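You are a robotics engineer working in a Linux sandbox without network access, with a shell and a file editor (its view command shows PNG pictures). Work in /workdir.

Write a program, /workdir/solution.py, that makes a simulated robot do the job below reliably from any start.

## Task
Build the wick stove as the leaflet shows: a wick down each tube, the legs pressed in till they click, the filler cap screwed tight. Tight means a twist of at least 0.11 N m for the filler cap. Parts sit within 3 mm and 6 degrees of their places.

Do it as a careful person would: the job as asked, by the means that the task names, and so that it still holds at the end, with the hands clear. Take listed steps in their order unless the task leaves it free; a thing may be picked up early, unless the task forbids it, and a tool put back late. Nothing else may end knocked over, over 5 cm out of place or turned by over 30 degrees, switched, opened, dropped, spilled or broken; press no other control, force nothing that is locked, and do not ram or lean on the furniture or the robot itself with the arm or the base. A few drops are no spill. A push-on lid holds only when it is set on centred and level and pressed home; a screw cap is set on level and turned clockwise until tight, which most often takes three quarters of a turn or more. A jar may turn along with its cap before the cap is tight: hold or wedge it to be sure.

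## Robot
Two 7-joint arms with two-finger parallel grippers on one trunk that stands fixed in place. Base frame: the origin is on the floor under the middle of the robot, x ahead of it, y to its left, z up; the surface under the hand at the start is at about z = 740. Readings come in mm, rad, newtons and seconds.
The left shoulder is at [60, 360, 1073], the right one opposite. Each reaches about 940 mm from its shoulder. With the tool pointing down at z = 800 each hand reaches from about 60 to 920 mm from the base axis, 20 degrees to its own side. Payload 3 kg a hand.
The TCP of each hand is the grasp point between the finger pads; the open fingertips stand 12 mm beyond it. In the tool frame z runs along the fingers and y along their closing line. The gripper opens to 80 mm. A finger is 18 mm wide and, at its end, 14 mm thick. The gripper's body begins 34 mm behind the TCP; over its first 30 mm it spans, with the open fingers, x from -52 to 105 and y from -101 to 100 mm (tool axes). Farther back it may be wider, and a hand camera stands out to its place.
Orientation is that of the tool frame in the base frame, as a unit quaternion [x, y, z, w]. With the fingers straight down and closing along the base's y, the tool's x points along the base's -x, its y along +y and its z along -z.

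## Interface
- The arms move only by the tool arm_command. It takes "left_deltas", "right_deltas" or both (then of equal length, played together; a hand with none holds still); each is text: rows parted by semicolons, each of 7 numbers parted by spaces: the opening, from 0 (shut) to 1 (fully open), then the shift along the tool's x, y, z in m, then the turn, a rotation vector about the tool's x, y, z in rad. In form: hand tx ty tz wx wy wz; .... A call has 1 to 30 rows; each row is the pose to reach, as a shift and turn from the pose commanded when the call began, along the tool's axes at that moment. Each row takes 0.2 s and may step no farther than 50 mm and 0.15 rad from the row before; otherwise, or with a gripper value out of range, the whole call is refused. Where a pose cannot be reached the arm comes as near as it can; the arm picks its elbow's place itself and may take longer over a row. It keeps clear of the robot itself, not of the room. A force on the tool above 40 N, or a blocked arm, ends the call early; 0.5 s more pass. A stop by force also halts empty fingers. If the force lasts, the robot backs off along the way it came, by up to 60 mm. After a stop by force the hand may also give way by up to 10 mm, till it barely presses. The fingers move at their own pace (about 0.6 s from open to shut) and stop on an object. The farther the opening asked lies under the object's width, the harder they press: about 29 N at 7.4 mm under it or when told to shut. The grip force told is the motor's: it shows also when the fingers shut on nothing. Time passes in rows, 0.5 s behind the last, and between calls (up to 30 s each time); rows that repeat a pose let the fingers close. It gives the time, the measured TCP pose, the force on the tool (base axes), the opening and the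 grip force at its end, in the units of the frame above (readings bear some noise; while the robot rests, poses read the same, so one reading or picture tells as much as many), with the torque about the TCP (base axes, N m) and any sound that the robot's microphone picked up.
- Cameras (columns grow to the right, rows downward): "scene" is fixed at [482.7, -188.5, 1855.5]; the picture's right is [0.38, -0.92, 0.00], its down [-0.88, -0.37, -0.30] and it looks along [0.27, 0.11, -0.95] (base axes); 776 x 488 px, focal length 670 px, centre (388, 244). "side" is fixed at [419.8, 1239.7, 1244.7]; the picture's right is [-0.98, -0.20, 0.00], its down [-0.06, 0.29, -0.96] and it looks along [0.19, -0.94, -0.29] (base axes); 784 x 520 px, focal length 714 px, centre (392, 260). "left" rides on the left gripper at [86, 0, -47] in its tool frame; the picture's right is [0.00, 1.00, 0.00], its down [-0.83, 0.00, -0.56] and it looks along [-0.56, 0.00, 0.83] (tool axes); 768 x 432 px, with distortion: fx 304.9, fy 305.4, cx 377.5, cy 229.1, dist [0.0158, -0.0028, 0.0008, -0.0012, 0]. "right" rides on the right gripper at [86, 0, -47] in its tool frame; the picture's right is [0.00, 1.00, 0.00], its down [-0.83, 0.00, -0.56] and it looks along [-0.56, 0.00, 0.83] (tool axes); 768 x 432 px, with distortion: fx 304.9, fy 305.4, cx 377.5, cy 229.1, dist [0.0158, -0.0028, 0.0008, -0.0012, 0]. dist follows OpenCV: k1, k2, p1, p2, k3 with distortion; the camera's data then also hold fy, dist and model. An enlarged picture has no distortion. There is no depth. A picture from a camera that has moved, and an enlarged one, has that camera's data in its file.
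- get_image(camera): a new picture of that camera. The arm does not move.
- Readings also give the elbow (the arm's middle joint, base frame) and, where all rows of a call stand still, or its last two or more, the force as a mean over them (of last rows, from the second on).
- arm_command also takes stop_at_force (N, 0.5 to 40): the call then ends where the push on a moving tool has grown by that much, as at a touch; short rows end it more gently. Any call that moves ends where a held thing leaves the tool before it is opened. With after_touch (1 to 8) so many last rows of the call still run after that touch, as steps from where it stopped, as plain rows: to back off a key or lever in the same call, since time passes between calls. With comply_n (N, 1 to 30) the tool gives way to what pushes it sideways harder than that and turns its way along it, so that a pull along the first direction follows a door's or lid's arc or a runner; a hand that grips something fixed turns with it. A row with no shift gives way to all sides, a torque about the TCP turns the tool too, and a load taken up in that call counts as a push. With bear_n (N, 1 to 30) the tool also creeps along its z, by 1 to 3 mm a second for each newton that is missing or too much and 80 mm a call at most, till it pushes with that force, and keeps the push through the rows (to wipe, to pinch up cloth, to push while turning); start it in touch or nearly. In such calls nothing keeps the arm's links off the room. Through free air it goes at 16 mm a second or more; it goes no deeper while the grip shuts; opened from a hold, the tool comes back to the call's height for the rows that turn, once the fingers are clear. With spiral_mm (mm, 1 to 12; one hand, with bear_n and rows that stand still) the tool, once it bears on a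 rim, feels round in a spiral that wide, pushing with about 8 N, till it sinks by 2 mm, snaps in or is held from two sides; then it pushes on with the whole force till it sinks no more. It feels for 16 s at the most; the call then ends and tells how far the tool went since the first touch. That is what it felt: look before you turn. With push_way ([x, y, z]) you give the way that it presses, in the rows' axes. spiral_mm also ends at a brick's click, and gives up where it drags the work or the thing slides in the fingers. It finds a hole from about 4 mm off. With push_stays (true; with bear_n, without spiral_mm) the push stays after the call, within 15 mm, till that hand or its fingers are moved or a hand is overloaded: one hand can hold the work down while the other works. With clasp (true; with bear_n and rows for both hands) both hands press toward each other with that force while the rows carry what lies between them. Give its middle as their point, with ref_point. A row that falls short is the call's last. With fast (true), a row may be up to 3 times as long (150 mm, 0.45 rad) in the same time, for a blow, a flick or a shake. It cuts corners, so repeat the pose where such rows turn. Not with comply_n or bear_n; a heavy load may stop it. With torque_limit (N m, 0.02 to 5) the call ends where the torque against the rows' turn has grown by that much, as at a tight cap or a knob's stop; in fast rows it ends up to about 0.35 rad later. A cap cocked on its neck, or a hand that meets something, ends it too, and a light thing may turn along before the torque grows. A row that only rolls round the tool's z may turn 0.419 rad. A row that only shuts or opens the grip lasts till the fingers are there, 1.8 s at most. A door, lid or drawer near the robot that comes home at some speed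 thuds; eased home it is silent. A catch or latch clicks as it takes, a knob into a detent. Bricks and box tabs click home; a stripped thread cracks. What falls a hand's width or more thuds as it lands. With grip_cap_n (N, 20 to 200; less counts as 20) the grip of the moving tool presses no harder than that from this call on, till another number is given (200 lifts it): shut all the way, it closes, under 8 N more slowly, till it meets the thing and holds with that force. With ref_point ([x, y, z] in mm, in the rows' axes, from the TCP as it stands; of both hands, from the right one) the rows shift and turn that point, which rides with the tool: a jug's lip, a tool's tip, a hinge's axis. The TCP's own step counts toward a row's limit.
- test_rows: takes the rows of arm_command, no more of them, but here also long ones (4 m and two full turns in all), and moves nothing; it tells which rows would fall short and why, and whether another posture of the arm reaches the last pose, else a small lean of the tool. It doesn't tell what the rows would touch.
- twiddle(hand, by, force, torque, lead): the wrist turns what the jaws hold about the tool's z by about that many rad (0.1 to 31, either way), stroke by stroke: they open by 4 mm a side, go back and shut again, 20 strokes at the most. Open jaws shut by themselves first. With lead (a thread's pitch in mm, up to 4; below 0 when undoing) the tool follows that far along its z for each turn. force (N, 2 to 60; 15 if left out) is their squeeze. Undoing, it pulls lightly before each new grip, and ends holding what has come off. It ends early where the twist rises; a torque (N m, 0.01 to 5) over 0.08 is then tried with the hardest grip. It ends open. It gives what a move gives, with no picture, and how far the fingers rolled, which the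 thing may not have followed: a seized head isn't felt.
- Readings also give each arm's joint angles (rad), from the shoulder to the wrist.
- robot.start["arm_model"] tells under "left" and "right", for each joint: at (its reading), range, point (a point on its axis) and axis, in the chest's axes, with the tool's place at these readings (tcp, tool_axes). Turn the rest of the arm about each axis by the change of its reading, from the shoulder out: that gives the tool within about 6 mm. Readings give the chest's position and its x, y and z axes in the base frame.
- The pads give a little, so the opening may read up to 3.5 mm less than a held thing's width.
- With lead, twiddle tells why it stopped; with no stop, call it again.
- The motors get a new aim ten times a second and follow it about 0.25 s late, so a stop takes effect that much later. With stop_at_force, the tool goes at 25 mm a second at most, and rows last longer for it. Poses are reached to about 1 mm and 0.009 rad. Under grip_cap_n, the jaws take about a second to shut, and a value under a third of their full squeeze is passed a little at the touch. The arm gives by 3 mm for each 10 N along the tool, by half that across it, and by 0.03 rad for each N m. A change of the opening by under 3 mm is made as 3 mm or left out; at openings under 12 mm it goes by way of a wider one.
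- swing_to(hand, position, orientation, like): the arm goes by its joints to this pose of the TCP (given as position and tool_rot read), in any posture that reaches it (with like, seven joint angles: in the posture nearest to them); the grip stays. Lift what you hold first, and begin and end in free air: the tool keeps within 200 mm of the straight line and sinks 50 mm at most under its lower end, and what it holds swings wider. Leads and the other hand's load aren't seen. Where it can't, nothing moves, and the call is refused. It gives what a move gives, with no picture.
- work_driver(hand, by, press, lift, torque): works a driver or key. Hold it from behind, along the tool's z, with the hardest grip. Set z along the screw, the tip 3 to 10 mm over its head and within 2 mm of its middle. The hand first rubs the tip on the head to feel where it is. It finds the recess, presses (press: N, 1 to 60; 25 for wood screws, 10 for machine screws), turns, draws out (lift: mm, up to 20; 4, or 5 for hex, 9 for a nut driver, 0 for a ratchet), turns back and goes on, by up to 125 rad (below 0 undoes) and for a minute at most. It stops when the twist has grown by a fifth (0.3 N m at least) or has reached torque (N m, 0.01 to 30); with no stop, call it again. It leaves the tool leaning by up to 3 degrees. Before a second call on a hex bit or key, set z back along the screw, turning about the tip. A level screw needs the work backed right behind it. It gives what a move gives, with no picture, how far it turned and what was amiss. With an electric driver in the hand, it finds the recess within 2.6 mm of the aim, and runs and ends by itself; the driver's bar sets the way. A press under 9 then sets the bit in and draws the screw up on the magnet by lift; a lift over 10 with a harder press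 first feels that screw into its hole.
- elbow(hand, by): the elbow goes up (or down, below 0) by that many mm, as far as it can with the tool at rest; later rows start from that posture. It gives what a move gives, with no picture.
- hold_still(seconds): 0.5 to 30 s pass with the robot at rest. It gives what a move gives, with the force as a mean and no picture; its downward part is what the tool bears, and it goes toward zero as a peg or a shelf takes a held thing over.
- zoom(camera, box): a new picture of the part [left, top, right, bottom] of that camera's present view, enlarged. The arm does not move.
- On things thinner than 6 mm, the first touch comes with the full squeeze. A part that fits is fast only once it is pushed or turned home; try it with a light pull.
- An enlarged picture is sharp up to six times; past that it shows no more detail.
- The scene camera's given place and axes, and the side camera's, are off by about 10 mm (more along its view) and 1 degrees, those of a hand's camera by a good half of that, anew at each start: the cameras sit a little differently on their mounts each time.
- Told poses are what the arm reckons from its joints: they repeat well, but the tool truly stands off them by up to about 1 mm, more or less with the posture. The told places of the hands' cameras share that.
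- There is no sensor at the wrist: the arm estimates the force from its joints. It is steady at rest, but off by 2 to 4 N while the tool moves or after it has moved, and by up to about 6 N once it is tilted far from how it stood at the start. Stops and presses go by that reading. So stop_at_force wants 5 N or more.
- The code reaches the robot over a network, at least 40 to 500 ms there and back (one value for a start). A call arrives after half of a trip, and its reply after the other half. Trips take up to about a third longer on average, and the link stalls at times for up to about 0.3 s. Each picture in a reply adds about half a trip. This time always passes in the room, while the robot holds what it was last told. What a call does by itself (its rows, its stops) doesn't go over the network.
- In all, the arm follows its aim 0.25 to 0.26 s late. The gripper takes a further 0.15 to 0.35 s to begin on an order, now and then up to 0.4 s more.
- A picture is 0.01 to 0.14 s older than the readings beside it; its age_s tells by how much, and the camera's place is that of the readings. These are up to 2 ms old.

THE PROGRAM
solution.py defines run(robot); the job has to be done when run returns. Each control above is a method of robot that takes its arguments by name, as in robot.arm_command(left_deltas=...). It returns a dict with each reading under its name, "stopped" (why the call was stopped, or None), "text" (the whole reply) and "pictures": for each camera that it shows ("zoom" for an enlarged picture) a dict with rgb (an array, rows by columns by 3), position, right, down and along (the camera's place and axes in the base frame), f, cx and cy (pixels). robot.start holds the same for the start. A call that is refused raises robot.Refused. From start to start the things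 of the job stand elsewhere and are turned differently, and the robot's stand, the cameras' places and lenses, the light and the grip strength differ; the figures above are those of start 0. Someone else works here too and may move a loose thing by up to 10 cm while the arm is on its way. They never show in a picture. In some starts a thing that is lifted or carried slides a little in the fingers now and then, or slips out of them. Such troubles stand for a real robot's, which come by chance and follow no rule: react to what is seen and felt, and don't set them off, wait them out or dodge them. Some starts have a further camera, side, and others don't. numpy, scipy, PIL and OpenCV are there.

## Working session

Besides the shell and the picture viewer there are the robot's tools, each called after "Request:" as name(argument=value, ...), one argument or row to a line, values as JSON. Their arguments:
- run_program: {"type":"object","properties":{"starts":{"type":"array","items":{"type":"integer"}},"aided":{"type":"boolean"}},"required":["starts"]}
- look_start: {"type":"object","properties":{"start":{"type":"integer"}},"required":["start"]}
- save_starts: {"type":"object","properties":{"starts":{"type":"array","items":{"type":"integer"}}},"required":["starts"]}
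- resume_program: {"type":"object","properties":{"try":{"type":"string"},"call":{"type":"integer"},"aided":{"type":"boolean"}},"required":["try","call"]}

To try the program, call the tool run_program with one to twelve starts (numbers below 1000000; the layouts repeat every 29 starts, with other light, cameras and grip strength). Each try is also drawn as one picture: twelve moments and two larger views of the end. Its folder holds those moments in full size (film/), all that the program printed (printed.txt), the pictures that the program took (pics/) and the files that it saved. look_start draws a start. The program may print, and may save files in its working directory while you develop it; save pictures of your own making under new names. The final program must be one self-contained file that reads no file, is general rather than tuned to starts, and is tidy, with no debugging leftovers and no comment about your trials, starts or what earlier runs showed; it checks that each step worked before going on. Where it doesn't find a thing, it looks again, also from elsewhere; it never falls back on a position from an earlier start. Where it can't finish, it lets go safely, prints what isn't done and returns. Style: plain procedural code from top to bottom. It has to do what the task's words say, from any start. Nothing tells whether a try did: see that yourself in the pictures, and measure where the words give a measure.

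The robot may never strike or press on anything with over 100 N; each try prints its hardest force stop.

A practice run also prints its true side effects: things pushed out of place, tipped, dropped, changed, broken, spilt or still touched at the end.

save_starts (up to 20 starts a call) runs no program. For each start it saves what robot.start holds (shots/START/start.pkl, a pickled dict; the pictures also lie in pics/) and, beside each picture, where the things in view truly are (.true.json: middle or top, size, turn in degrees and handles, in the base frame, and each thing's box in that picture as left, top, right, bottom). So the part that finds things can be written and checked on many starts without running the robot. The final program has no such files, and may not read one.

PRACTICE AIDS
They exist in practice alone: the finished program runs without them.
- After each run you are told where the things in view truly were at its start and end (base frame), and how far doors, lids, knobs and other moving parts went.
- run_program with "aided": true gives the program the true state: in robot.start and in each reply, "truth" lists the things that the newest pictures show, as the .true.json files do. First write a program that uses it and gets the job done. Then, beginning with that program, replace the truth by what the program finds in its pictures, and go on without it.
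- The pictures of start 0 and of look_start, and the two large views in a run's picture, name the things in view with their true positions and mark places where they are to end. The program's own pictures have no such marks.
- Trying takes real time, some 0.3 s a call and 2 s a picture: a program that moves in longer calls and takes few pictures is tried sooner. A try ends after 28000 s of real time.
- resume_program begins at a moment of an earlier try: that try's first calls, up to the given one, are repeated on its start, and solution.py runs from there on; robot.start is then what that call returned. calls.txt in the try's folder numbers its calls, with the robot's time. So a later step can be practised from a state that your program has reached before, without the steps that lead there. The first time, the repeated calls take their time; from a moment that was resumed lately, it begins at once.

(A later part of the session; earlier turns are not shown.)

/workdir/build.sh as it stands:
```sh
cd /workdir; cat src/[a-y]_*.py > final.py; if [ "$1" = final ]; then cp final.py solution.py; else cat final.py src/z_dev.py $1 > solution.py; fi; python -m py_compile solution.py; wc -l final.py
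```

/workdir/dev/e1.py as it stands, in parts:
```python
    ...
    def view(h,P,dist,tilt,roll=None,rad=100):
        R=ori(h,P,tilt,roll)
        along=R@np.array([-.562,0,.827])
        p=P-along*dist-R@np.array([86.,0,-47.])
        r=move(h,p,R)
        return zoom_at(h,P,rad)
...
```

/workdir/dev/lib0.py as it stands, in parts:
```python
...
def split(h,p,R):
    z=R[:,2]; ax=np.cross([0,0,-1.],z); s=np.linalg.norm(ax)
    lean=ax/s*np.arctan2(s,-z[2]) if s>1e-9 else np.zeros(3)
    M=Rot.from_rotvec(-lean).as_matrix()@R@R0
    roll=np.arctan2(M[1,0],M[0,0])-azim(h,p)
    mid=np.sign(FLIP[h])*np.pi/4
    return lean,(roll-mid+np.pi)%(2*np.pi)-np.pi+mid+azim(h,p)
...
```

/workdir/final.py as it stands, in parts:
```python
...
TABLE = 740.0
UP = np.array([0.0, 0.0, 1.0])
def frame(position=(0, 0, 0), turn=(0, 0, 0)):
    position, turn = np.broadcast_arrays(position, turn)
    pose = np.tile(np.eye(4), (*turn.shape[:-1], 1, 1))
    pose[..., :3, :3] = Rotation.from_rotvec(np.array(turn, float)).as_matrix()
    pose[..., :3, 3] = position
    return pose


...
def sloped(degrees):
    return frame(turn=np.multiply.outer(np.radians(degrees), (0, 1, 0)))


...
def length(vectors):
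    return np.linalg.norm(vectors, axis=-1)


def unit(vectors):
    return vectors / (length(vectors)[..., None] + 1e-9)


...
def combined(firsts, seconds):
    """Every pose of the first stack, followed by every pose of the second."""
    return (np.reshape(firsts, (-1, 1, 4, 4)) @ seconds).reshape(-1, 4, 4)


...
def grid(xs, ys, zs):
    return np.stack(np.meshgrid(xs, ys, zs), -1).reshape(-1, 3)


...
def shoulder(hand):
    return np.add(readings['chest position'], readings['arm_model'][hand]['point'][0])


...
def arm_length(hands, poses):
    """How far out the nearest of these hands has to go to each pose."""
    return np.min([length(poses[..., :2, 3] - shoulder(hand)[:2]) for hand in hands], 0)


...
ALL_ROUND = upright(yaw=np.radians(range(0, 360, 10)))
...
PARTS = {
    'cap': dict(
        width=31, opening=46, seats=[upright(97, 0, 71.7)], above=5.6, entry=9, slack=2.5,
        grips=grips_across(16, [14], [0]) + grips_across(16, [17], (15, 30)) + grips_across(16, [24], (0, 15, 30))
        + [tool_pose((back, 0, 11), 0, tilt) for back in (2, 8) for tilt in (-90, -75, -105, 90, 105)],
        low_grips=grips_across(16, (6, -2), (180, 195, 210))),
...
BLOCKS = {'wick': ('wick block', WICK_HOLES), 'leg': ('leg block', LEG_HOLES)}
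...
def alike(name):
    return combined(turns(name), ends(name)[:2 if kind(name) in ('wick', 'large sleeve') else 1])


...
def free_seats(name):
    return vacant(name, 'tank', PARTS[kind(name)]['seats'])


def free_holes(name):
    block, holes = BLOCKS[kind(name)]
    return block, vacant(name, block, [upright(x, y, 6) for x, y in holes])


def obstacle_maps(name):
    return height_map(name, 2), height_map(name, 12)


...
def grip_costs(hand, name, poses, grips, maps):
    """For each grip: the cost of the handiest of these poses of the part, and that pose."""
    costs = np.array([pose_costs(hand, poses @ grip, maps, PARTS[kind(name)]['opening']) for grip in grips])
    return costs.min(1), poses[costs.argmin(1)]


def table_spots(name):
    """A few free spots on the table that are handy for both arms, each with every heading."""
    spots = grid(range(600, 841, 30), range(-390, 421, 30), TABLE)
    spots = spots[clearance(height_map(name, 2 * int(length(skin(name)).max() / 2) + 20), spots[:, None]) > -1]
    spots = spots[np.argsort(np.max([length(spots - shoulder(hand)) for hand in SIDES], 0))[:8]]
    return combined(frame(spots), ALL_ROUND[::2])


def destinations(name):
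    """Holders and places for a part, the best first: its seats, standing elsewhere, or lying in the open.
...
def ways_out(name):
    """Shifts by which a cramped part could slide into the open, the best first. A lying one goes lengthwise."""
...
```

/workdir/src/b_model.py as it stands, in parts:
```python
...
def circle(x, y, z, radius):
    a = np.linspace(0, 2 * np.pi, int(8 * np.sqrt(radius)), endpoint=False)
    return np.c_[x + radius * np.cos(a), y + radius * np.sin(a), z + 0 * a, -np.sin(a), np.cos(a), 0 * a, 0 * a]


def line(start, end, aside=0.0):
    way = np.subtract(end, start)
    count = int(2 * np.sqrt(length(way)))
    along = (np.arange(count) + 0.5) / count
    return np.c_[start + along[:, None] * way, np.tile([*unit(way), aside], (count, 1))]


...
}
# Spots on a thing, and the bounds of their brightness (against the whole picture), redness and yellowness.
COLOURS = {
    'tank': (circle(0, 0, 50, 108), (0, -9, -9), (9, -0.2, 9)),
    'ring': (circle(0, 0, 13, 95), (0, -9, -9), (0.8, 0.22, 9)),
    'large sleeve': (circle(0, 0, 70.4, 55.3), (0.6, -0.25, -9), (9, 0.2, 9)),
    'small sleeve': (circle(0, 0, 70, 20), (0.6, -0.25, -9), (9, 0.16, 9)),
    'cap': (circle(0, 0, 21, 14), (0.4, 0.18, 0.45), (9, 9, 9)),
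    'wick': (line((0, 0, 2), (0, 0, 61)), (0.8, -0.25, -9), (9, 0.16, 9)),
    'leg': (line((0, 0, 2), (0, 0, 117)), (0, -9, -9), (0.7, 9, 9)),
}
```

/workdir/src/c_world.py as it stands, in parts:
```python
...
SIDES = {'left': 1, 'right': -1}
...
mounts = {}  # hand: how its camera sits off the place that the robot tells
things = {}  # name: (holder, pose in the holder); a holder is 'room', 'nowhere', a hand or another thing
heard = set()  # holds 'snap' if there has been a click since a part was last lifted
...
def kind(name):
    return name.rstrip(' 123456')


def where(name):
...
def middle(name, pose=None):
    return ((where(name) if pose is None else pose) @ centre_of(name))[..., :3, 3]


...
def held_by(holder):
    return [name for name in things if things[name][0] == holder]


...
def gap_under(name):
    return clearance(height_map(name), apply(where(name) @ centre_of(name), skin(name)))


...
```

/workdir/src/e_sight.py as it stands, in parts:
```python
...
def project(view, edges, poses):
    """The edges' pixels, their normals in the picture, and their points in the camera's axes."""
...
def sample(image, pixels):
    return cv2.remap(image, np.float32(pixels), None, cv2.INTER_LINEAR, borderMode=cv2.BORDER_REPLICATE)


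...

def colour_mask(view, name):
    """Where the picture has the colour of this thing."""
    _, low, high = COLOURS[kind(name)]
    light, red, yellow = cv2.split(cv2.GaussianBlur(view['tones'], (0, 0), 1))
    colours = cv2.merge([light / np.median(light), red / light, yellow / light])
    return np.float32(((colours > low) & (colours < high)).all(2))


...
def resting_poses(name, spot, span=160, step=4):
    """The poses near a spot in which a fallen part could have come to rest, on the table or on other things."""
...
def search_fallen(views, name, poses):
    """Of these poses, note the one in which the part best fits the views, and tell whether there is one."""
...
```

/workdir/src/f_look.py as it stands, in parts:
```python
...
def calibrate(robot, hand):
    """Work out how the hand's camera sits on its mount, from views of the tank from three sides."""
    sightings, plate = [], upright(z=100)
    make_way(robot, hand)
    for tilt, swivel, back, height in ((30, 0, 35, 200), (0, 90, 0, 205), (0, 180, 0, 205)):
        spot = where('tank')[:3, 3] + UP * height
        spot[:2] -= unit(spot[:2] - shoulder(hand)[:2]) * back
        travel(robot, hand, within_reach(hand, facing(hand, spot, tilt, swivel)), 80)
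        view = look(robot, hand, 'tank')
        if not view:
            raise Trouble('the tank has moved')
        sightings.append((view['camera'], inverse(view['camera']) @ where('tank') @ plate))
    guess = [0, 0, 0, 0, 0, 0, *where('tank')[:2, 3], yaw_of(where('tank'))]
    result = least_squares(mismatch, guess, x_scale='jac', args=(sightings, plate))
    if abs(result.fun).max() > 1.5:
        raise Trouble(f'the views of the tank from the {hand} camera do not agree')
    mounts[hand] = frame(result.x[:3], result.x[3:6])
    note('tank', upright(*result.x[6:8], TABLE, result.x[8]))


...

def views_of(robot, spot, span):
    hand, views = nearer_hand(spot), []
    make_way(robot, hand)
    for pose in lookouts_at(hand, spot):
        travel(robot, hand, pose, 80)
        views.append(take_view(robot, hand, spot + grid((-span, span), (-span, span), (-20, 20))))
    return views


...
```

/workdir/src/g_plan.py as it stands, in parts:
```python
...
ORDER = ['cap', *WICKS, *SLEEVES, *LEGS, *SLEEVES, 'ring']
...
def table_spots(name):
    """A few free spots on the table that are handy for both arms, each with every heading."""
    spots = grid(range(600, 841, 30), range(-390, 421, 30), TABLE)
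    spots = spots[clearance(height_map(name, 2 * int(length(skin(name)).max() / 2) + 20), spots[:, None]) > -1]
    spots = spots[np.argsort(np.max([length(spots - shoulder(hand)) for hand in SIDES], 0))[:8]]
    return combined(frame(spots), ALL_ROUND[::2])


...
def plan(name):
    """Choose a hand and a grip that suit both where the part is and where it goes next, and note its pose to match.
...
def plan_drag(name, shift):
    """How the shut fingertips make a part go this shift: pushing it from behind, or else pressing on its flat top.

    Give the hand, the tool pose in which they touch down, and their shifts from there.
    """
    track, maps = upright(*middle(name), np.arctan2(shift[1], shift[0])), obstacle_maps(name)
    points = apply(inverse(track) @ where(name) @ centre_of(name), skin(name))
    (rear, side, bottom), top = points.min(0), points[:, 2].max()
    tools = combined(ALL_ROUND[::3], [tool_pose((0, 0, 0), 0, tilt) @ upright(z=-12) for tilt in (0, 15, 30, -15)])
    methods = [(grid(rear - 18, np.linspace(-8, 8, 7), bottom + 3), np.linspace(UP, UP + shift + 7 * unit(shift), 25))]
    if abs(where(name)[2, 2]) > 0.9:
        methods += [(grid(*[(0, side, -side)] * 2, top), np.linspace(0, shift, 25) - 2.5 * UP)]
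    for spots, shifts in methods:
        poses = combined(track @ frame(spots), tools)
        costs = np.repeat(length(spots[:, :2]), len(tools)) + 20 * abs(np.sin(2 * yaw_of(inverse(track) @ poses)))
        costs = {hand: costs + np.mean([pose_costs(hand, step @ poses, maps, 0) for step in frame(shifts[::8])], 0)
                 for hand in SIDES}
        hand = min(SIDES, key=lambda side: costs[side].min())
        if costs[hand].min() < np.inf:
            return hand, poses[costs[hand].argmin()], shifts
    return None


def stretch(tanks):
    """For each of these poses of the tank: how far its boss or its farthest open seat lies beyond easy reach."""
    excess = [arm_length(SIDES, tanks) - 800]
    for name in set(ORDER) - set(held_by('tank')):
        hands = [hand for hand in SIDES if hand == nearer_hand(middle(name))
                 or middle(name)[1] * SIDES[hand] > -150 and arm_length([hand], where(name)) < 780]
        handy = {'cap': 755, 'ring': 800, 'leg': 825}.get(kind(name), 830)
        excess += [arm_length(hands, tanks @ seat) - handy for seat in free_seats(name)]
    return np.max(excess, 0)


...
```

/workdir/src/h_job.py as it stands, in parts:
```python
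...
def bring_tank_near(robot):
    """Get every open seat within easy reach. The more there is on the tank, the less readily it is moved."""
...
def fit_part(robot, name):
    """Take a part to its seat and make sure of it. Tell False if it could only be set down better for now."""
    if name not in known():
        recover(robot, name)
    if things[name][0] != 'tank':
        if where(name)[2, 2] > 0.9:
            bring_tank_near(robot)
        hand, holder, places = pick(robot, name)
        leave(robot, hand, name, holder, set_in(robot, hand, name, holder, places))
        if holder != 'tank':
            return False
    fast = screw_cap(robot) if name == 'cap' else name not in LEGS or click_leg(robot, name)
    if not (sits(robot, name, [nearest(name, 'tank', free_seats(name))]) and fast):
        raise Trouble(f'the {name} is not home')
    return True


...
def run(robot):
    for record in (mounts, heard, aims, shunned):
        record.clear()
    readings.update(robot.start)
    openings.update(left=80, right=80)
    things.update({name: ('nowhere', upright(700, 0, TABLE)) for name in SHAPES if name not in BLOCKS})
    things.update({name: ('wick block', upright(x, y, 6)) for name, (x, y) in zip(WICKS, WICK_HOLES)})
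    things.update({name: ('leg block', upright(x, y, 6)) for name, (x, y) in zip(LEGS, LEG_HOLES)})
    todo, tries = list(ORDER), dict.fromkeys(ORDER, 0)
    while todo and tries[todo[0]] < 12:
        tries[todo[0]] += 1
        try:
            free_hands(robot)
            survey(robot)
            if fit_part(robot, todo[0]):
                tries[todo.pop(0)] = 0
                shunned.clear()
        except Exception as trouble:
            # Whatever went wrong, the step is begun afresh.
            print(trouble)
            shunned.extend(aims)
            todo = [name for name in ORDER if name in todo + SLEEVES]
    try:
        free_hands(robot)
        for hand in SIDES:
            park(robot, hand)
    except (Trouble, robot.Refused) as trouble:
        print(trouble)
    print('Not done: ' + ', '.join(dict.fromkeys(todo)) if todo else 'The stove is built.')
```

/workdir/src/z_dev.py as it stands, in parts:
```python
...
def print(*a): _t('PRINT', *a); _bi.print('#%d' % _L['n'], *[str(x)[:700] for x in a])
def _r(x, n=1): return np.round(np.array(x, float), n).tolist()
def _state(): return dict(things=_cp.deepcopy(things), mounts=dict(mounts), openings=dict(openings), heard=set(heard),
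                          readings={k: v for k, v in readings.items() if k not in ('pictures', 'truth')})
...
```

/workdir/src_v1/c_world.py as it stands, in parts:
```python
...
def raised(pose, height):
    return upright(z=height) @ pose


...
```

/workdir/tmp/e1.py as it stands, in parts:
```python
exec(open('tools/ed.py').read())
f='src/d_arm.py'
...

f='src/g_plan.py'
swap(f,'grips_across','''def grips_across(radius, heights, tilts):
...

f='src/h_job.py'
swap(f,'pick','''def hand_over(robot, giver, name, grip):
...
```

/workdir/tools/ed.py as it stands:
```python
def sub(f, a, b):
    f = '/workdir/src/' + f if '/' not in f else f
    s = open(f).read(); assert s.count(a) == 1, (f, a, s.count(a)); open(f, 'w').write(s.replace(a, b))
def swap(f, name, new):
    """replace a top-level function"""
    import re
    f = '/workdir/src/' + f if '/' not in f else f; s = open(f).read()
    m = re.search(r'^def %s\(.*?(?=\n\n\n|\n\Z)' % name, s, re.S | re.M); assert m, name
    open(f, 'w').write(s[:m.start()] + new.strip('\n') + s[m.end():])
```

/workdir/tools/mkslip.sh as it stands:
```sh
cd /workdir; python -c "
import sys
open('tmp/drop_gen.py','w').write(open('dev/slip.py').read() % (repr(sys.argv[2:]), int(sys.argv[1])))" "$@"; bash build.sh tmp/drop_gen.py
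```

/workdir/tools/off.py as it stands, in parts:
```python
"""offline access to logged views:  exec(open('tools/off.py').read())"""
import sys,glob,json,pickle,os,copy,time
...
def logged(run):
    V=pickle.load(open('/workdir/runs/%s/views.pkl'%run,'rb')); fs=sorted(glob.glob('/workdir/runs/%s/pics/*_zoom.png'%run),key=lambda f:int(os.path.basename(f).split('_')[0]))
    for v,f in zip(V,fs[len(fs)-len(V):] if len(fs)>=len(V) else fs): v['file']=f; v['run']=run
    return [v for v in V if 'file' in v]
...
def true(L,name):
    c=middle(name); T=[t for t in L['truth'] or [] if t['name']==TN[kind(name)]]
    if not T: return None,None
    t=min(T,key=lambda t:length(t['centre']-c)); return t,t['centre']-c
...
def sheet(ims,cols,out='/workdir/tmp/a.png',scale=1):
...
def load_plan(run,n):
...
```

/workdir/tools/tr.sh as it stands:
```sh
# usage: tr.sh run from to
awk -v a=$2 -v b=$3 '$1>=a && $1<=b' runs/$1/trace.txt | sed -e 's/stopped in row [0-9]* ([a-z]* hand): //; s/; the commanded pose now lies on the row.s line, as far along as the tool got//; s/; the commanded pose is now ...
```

```bash
cd /workdir && cat > tmp/e.py <<'E'
exec(open('tools/ed.py').read())
sub('src/b_model.py', '''# Spots on a thing, and the bounds of their brightness (against the whole picture), redness and yellowness.
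COLOURS = {
    'tank': (circle(0, 0, 50, 108), (0, -9, -9), (9, -0.2, 9)),
    'ring': (circle(0, 0, 13, 95), (0, -9, -9), (0.8, 0.22, 9)),
    'large sleeve': (circle(0, 0, 70.4, 55.3), (0.6, -0.25, -9), (9, 0.2, 9)),
    'small sleeve': (circle(0, 0, 70, 20), (0.6, -0.25, -9), (9, 0.16, 9)),
    'cap': (circle(0, 0, 21, 14), (0.4, 0.18, 0.45), (9, 9, 9)),
    'wick': (line((0, 0, 2), (0, 0, 61)), (0.8, -0.25, -9), (9, 0.16, 9)),
''','''# Spots on a thing, and the bounds of their brightness (against the picture), redness and yellowness (against grey).
COLOURS = {
    'tank': (circle(0, 0, 50, 108), (0, -9, -9), (9, -0.3, 9)),
    'ring': (circle(0, 0, 13, 95), (0, -9, -9), (0.8, 0.24, 9)),
    'large sleeve': (circle(0, 0, 70.4, 55.3), (0.6, -0.23, -9), (9, 0.24, 9)),
    'small sleeve': (circle(0, 0, 70, 20), (0.6, -0.23, -9), (9, 0.18, 9)),
    'cap': (circle(0, 0, 21, 14), (0.4, 0.2, 0.26), (9, 9, 9)),
    'wick': (line((0, 0, 2), (0, 0, 61)), (0.7, -0.23, -9), (9, 0.23, 9)),
''')
sub('src/c_world.py', '''things = {}  #''','''casts = {}  # hand: the colour that its camera gives to grey
things = {}  #''')
sub('src/e_sight.py', '''def colour_mask(view, name):
    """Where the picture has the colour of this thing."""
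    _, low, high = COLOURS[kind(name)]
    light, red, yellow = cv2.split(cv2.GaussianBlur(view['tones'], (0, 0), 1))
    colours = cv2.merge([light / np.median(light), red / light, yellow / light])
    return np.float32(((colours > low) & (colours < high)).all(2))
''','''def colours(view):
    light, red, yellow = cv2.split(cv2.GaussianBlur(view['tones'], (0, 0), 1))
    return cv2.merge([light / np.median(light), red / light, yellow / light])


def colour_mask(view, name):
    """Where the picture has the colour of this thing."""
    return np.float32(cv2.inRange(colours(view) - casts.get(view['hand'], 0), *COLOURS[kind(name)][1:]) > 0)
''')
sub('src/f_look.py', '''    """Work out how the hand's camera sits on its mount, from views of the tank from three sides."""''',
'''    """View the tank from three sides, to learn how the hand's camera sits on its mount and tints the grey burner."""''')
sub('src/f_look.py', '''    mounts[hand] = frame(result.x[:3], result.x[3:6])
''','''    greys = sample(colours(view), project(view, circle(0, 0, 104, 15), where('tank'))[0][None])[0]
    mounts[hand], casts[hand] = frame(result.x[:3], result.x[3:6]), np.median(greys, 0) * (0, 1, 1)
''')
sub('src/h_job.py','for record in (mounts, heard','for record in (mounts, casts, heard')
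sub('src/z_dev.py','mounts=dict(mounts),','mounts=dict(mounts), casts=dict(casts),')
E
python tmp/e.py
cat >> tools/off.py <<'E'
_load0=load; _CASTS={}
def load(L):
    run=L.get('run')
    if 'casts' not in L and run and run not in _CASTS:
        _CASTS[run]={}; V=logged(run)
        for h in SIDES:
            C=[v for v in V if 'calibrate' in v['stack'] and v['hand']==h]
            later=[v for v in V if C and v['n']>C[-1]['n']]
            if later:
                M=dict(C[-1]); M['things']=later[0]['things']; M['mounts']=later[0]['mounts']; v=_load0(M)
                _CASTS[run][h]=np.median(sample(colours(v),project(v,circle(0,0,104,15),where('tank'))[0][None])[0],0)*(0,1,1)
    casts.clear(); casts.update(L.get('casts') or _CASTS.get(run,{}))
    return _load0(L)
def hole_poses(name):
    homes = [('tank', free_seats(name))] + ([free_holes(name)] if kind(name) in BLOCKS else [])
    holes = np.vstack([where(holder) @ places for holder, places in homes])
    return combined(holes, combined(raised(np.eye(4), range(0, 45, 4)), combined(ALL_ROUND[::4], sloped((1, 3, 5)))))
E
cat > tmp/v.py <<'E'
exec(open('tools/off.py').read())
V=[v for v in logged('034_start45') if 312<=v['n']<=319]
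views=[load(L) for L in V]; name='wick 3'; print(casts)
print(search_fallen(views,name,np.vstack([resting_poses(name,np.r_[middle(name)[:2],TABLE]),hole_poses(name)])), middle(name), where(name)[2,2])
ims=[]
for run,n,name in (('034_start19',387,'wick 5'),('034_start50',328,'wick 5'),('034_start44',498,'leg 1'),('034_start45',764,'leg 3'),('034_start46',263,'wick 3')):
    V=[v for v in logged(run) if v['n']>n and 'views_of' in v['stack']]
    for L in V[0:4:3]:
        v=load(L); c=np.r_[middle(name)[:2],TABLE+30]
        p=project(v,np.array([[0,0,0,1,0,0,0.]]),frame(c))[0][0]
        im=cv2.getRectSubPix(v['rgb'],(240,200),(float(p[0]),float(p[1]))); im=cv2.resize(im,None,fx=1.4,fy=1.4,interpolation=cv2.INTER_CUBIC)
        cv2.putText(im,run[4:]+' '+name,(5,22),0,.6,(0,255,255),2); ims.append(im)
sheet(ims,4)
E
python tmp/v.py
```

```text
{'left': array([0.  , 0.06, 0.22]), 'right': array([ 0.  , -0.01,  0.2 ])}
True [642.6  281.37 776.94] 0.9999688038941252
```

View /workdir/tmp/a.png

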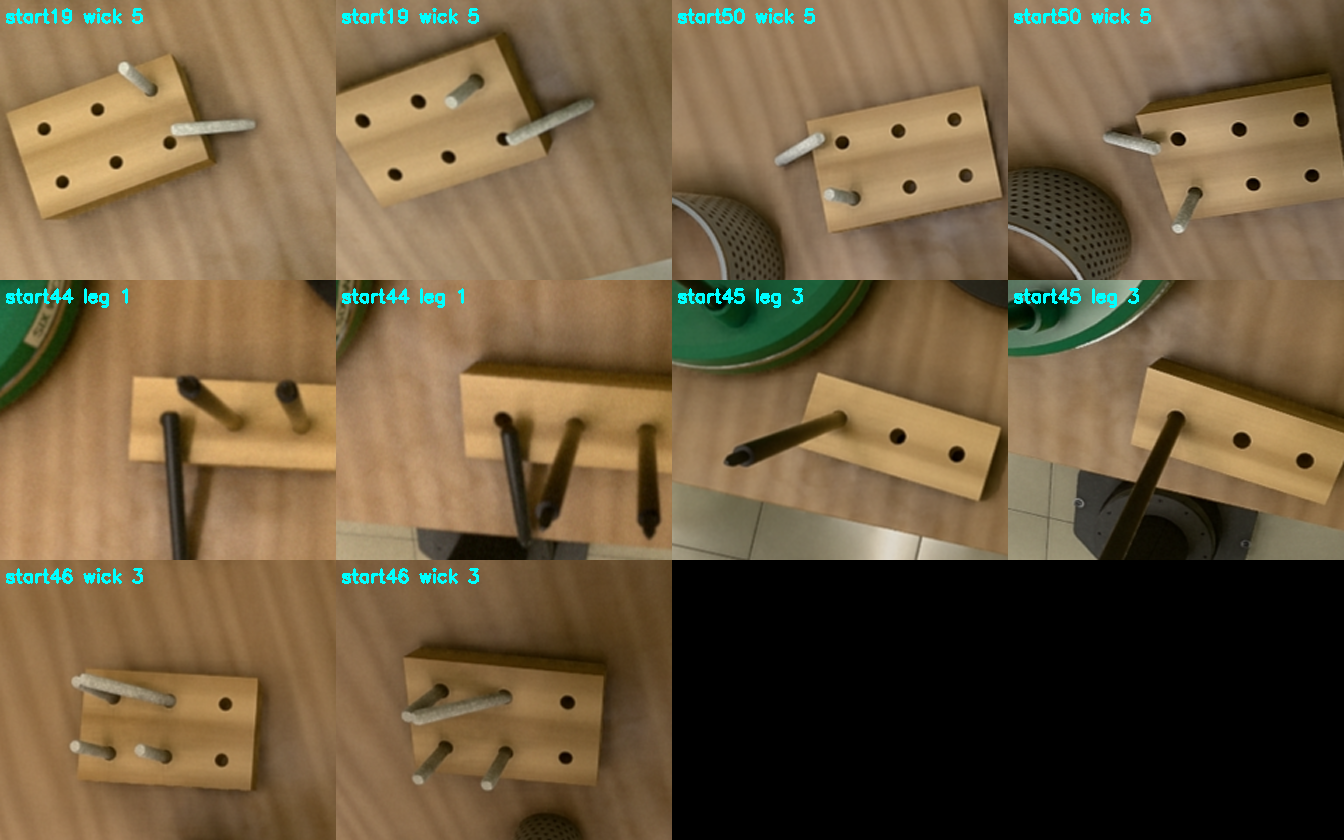

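```bash
cd /workdir && for r in "034_start19 387 430" "034_start50 328 365" "034_start44 498 535"; do bash tools/tr.sh $r | grep -v "travel" | head -12; echo; done; cat > tmp/v.py <<'E'
exec(open('tools/off.py').read())
for run,n in (('034_start19',387),('034_start50',328),('034_start44',498)):
    P=[p for p in pickle.load(open('/workdir/runs/%s/plans.pkl'%run,'rb')) if p['n']>n][0]
    name=load_plan(run,P['n']); print(run,name,middle(name),where(name)[:3,2])
    part, maps = PARTS[kind(name)], obstacle_maps(name)
    grips=part['grips']+part['low_grips']
    for hand in SIDES:
        print(hand,'take',grip_costs(hand, name, where(name) @ alike(name), grips, maps)[0])
        for holder,places in destinations(name): print('    ',holder,grip_costs(hand, name, where(holder) @ places, grips, maps)[0])
    print(len(ways_out(name)), ways_out(name)[:3])
E
python tmp/v.py
```

```text
387 739.4 PRINT DROP wick 5
388 739.4 free_hands/set_jaws l [672,265,915] F [-0,1,-0] w 12.0 g 0.2 
389 740.8 rise/rise/move l [672,265,950] F [-0,2,-1] w 12.0 g 0.1 
390 741.8 truly [([674,232,762],128)]
398 750.8 search_fallen wick 5 1.0 at [674,233,761] tilt 129 true-est [0,-1,0] tilt 128 11s
406 770.5 search_fallen wick 5 1.0 at [673,234,762] tilt 125 true-est [0,-2,-0] tilt 128 9s
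406 770.5 find_fallen wick 5 at [673,234,761] tilt 125 true-est [0,-2,1] tilt 128 21s
406 770.5 PRINT no hand gets at the wick 5
406 770.5 PRINT no hand gets at the wick 5
406 770.5 PRINT no hand gets at the wick 5
406 770.5 PRINT no hand gets at the wick 5
406 770.5 PRINT no hand gets at the wick 5

328 660.1 PRINT DROP wick 5
329 660.1 free_hands/set_jaws l [715,276,879] F [0,-1,-1] w 11.9 g 0.3 
330 662.2 rise/rise/move l [716,276,949] F [0,1,0] w 11.9 g 0.0 
331 663.7 truly [([720,308,762],129)]
339 672.5 search_fallen wick 5 1.0 at [720,309,763] tilt 130 true-est [-0,-0,-0] tilt 129 9s
347 690.5 search_fallen wick 5 1.0 at [721,309,764] tilt 130 true-est [-0,-0,-1] tilt 129 8s
347 690.5 find_fallen wick 5 at [721,309,763] tilt 130 true-est [-0,-0,-0] tilt 129 18s
347 690.5 PRINT no hand gets at the wick 5
347 690.5 PRINT no hand gets at the wick 5
347 690.5 PRINT no hand gets at the wick 5
347 690.5 PRINT no hand gets at the wick 5
347 690.5 PRINT no hand gets at the wick 5

498 907.5 PRINT DROP leg 1
499 907.5 free_hands/set_jaws r [643,-205,991] F [-0,-0,0] w 11.8 g 0.0 
501 911.8 settle tank [0.87,330] at [746,-6,792] tilt 0 true-est [0,-1,-0] tilt 0 0s
501 911.8 sits small sleeve 1.0 at [747,-5,871] tilt 0 true-est [0,-1,-0] tilt 0 0s
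503 913.0 settle tank [0.87,329] at [747,-6,792] tilt 0 true-est [0,-1,-0] tilt 0 0s
503 913.0 sits large sleeve 1.0 at [748,-6,870] tilt 0 true-est [0,-1,0] tilt 0 0s
504 913.0 truly [([585,-215,764],111)]
507 917.3 rise/rise/move r [549,-323,980] F [0,-0,-0] w 79.9 g 0.0 
513 924.6 search_fallen leg 1 1.0 at [586,-214,766] tilt 106 true-est [-1,-0,-1] tilt 111 16s
522 955.6 search_fallen leg 1 1.0 at [586,-214,764] tilt 111 true-est [-1,-1,0] tilt 111 9s
522 955.6 find_fallen leg 1 at [586,-214,766] tilt 111 true-est [-1,-1,-1] tilt 111 28s
522 955.6 PRINT no hand gets at the leg 1

034_start19 wick 5 [673.22 234.34 760.66] [-0.01 -0.82 -0.58]
left take [inf inf inf inf inf inf inf inf inf inf inf inf]
     tank [1.19 0.7  2.23 2.81  inf  inf  inf  inf  inf  inf  inf 1.69]
     wick block [3.3  0.02 1.92 0.02  inf  inf  inf  inf  inf  inf  inf 1.95]
     room [  inf   inf   inf   inf 34.96   inf 34.98   inf 34.98 39.48   inf   inf]
right take [inf inf inf inf inf inf inf inf inf inf inf inf]
     tank [1.26 0.77 3.03 0.07  inf  inf  inf  inf  inf  inf  inf 2.5 ]
     wick block [inf inf inf inf inf inf inf inf inf inf inf inf]
     room [  inf   inf   inf   inf 35.05   inf 35.05   inf 35.27 38.42   inf   inf]
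24 [[-11.38 -74.13   0.  ]
 [ -0.76 -60.     0.  ]
 [ -0.95 -74.99   0.  ]]
034_start50 wick 5 [720.87 308.88 762.54] [ 0.07  0.77 -0.64]
left take [inf inf inf inf inf inf inf inf inf inf inf inf]
     tank [1.25 0.76 3.   0.06  inf  inf  inf  inf  inf  inf  inf 2.46]
     wick block [2.79 0.01 2.68 0.01  inf  inf  inf  inf  inf  inf  inf 2.64]
     room [  inf   inf   inf   inf 34.98   inf 36.03   inf 36.01 39.28   inf   inf]
right take [inf inf inf inf inf inf inf inf inf inf inf inf]
     tank [1.18 0.69 2.83 0.    inf  inf  inf  inf  inf  inf  inf 2.29]
     wick block [ inf  inf 5.09  inf  inf  inf  inf  inf  inf  inf  inf 4.53]
     room [  inf   inf   inf   inf 35.02   inf 36.09   inf 35.66 40.92   inf   inf]
16 [[10.41 43.78  0.  ]
 [ 6.94 29.19  0.  ]
 [13.88 58.37  0.  ]]
034_start44 leg 1 [ 586.28 -213.55  765.74] [-0.93 -0.01 -0.36]
left take [inf inf inf inf inf inf inf inf inf inf inf inf inf inf inf inf inf inf inf]
     tank [1.45 1.02 2.    inf  inf  inf  inf  inf  inf  inf  inf  inf  inf  inf  inf  inf  inf  inf  inf]
     leg block [inf inf inf inf inf inf inf inf inf inf inf inf inf inf inf inf inf inf inf]
     room [  inf   inf   inf 35.   35.     inf 35.   35.     inf 35.07 38.42   inf   inf   inf 35.06 38.42   inf   inf   inf]
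right take [  inf   inf   inf 40.05 17.77   inf 14.43   inf   inf   inf   inf   inf   inf   inf   inf   inf   inf   inf   inf]
     tank [0.06 0.05 3.76  inf  inf  inf  inf  inf  inf  inf  inf  inf  inf  inf  inf  inf  inf  inf  inf]
     leg block [3.82 3.18 6.78  inf  inf  inf  inf  inf  inf  inf  inf  inf  inf  inf  inf  inf  inf  inf  inf]
     room [inf inf inf inf inf inf inf inf inf inf inf inf inf inf inf inf inf inf inf]
9 [[-15.    -0.21   0.  ]
 [-14.88   1.88   0.  ]
 [-14.82  -2.29   0.  ]]
```

```bash
cd /workdir && cat > tmp/e.py <<'E'
exec(open('tools/ed.py').read())
sub('src/g_plan.py', '''    """A few free spots on the table that are handy for both arms, each with every heading."""''',
'''    """A few free spots on each side of the table, as handy for both arms as can be, each with every heading."""''')
sub('src/g_plan.py', '''    spots = spots[np.argsort(np.max([length(spots - shoulder(hand)) for hand in SIDES], 0))[:8]]
    return combined(frame(spots), ALL_ROUND[::2])''','''    spots = spots[np.argsort(np.max([length(spots - shoulder(hand)) for hand in SIDES], 0))]
    return combined(frame(np.vstack([spots[spots[:, 1] * side >= 0][:5] for side in (1, -1)])), ALL_ROUND[::2])''')
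sub('src/g_plan.py', '''    methods = [(grid(rear - 18, np.linspace(-8, 8, 7), bottom + 3), np.linspace(UP, UP + shift + 7 * unit(shift), 25))]
''','''    methods = [(grid(rear - 18, np.linspace(-8, 8, 7), level + 3), np.linspace(UP, UP + shift + 7 * unit(shift), 25))
               for level in np.arange(bottom, points[points[:, 0] < rear + 8, 2].min() + 1, 4)]
''')
sub('src/g_plan.py', '''    """For each of these poses of the tank: how far its boss or its farthest open seat lies beyond easy reach."""
    excess = [arm_length(SIDES, tanks) - 800]
    for name in set(ORDER) - set(held_by('tank')):
''','''    """For each of these poses of the tank: how far its boss or its farthest open seat lies beyond easy reach.

    The cap's seat counts as open while the cap is alone on the tank, since it may not be tight yet.
    """
    excess, fitted = [arm_length(SIDES, tanks) - 800], held_by('tank')
    for name in ORDER if fitted == ['cap'] else set(ORDER) - set(fitted):
''')
sub('src/h_job.py', '''    if things[name][0] != 'tank':
        if where(name)[2, 2] > 0.9:
            bring_tank_near(robot)
''','''    if where(name)[2, 2] > 0.9:
        bring_tank_near(robot)
    if things[name][0] != 'tank':
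''')
sub('src/h_job.py', '''combined(ALL_ROUND[::4], sloped((1, 3, 5))))''','''combined(ALL_ROUND, sloped((1, *range(3, 50, 4)))))''')
sub('tools/off.py', '''combined(ALL_ROUND[::4], sloped((1, 3, 5))))''','''combined(ALL_ROUND, sloped((1, *range(3, 50, 4)))))''')
E
python tmp/e.py; cat > tmp/v.py <<'E'
exec(open('tools/off.py').read())
for run,n in (('034_start19',387),('034_start50',328),('034_start44',498)):
    P=[p for p in pickle.load(open('/workdir/runs/%s/plans.pkl'%run,'rb')) if p['n']>n][0]
    name=load_plan(run,P['n']); r=plan(name); print(run,name,r and (r[0],r[3]))
    t=time.time()
    if not r:
        c=next(filter(None, (plan_drag(name, shift) for shift in ways_out(name)[:30])), None)
        print(c and (c[0],c[1][:3,3],c[1][:3,2],c[2][-1]),time.time()-t)
for run,n,name in (('034_start45',764,'leg 3'),('034_start46',263,'wick 3'),('034_start45',308,'wick 3')):
    V=[v for v in logged(run) if v['n']>n and 'views_of' in v['stack']][:4]
    views=[load(L) for L in V]; t=time.time()
    print(search_fallen(views,name,np.vstack([resting_poses(name,np.r_[middle(name)[:2],TABLE]),hole_poses(name)])), middle(name), np.degrees(np.arccos(where(name)[2,2])), true(V[0],name)[1], gap_under(name), time.time()-t)
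    r=plan(name); print(r and (r[0],r[3],r[1][:3,2]))
E
python tmp/v.py
```

```text
034_start19 wick 5 None
('left', array([680.09, 279.11, 775.  ]), array([ 0.,  0., -1.]), array([-12.44, -81.05,   1.  ])) 0.5769991874694824
034_start50 wick 5 None
('left', array([710.71, 266.14, 779.  ]), array([ 0.,  0., -1.]), array([12.03, 50.59,  1.  ])) 0.6338520050048828
034_start44 leg 1 None
('left', array([ 663.4 , -190.39,  782.59]), array([ 0.04, -0.26, -0.97]), array([-21.74,  -3.36,   1.  ])) 2.2502598762512207
True [ 583.17 -128.56  825.9 ] 20.97040298002824 [-1.17 -1.44  0.1 ] -6.32924722346695 18.39729332923889
('right', 'tank', array([ 0.34,  0.  , -0.94]))
True [749.29 322.62 790.32] 41.67376057773976 [-1.29 -2.62 -2.32] -1.2685478182523866 11.061503171920776
('left', 'tank', array([ 0.5 ,  0.  , -0.87]))
True [642.52 281.34 776.92] 0.586597396120922 [ 0.48 -0.34  1.08] -20.613514169749806 12.125362157821655
('left', 'tank', array([ 0.,  0., -1.]))
```

```bash
cd /workdir && cat > tmp/v.py <<'E'
exec(open('tools/off.py').read())
run,n='034_start44',498
P=[p for p in pickle.load(open('/workdir/runs/%s/plans.pkl'%run,'rb')) if p['n']>n][0]
name=load_plan(run,P['n'])
print(np.unique(table_spots(name)[:,:2,3],axis=0))
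print({n:middle(n).round() for n in held_by('room')})
E
python tmp/v.py
```

```text
[[600. 420.]
 [630. 420.]
 [840. 180.]
 [840. 210.]
 [840. 240.]]
{'tank': array([747.,  -6., 792.]), 'ring': array([ 822., -370.,  756.]), 'leg block': array([ 644., -250.,  755.]), 'wick block': array([687., 275., 753.]), 'leg 1': array([ 586., -214.,  766.])}
```

```bash
cd /workdir && bash tools/mkslip.sh 11 cap "wick 1" "wick 2" "wick 3" "wick 5" "leg 1" "leg 2" "leg 3" && awk 'length>120' final.py
```

```text
1504 final.py
```

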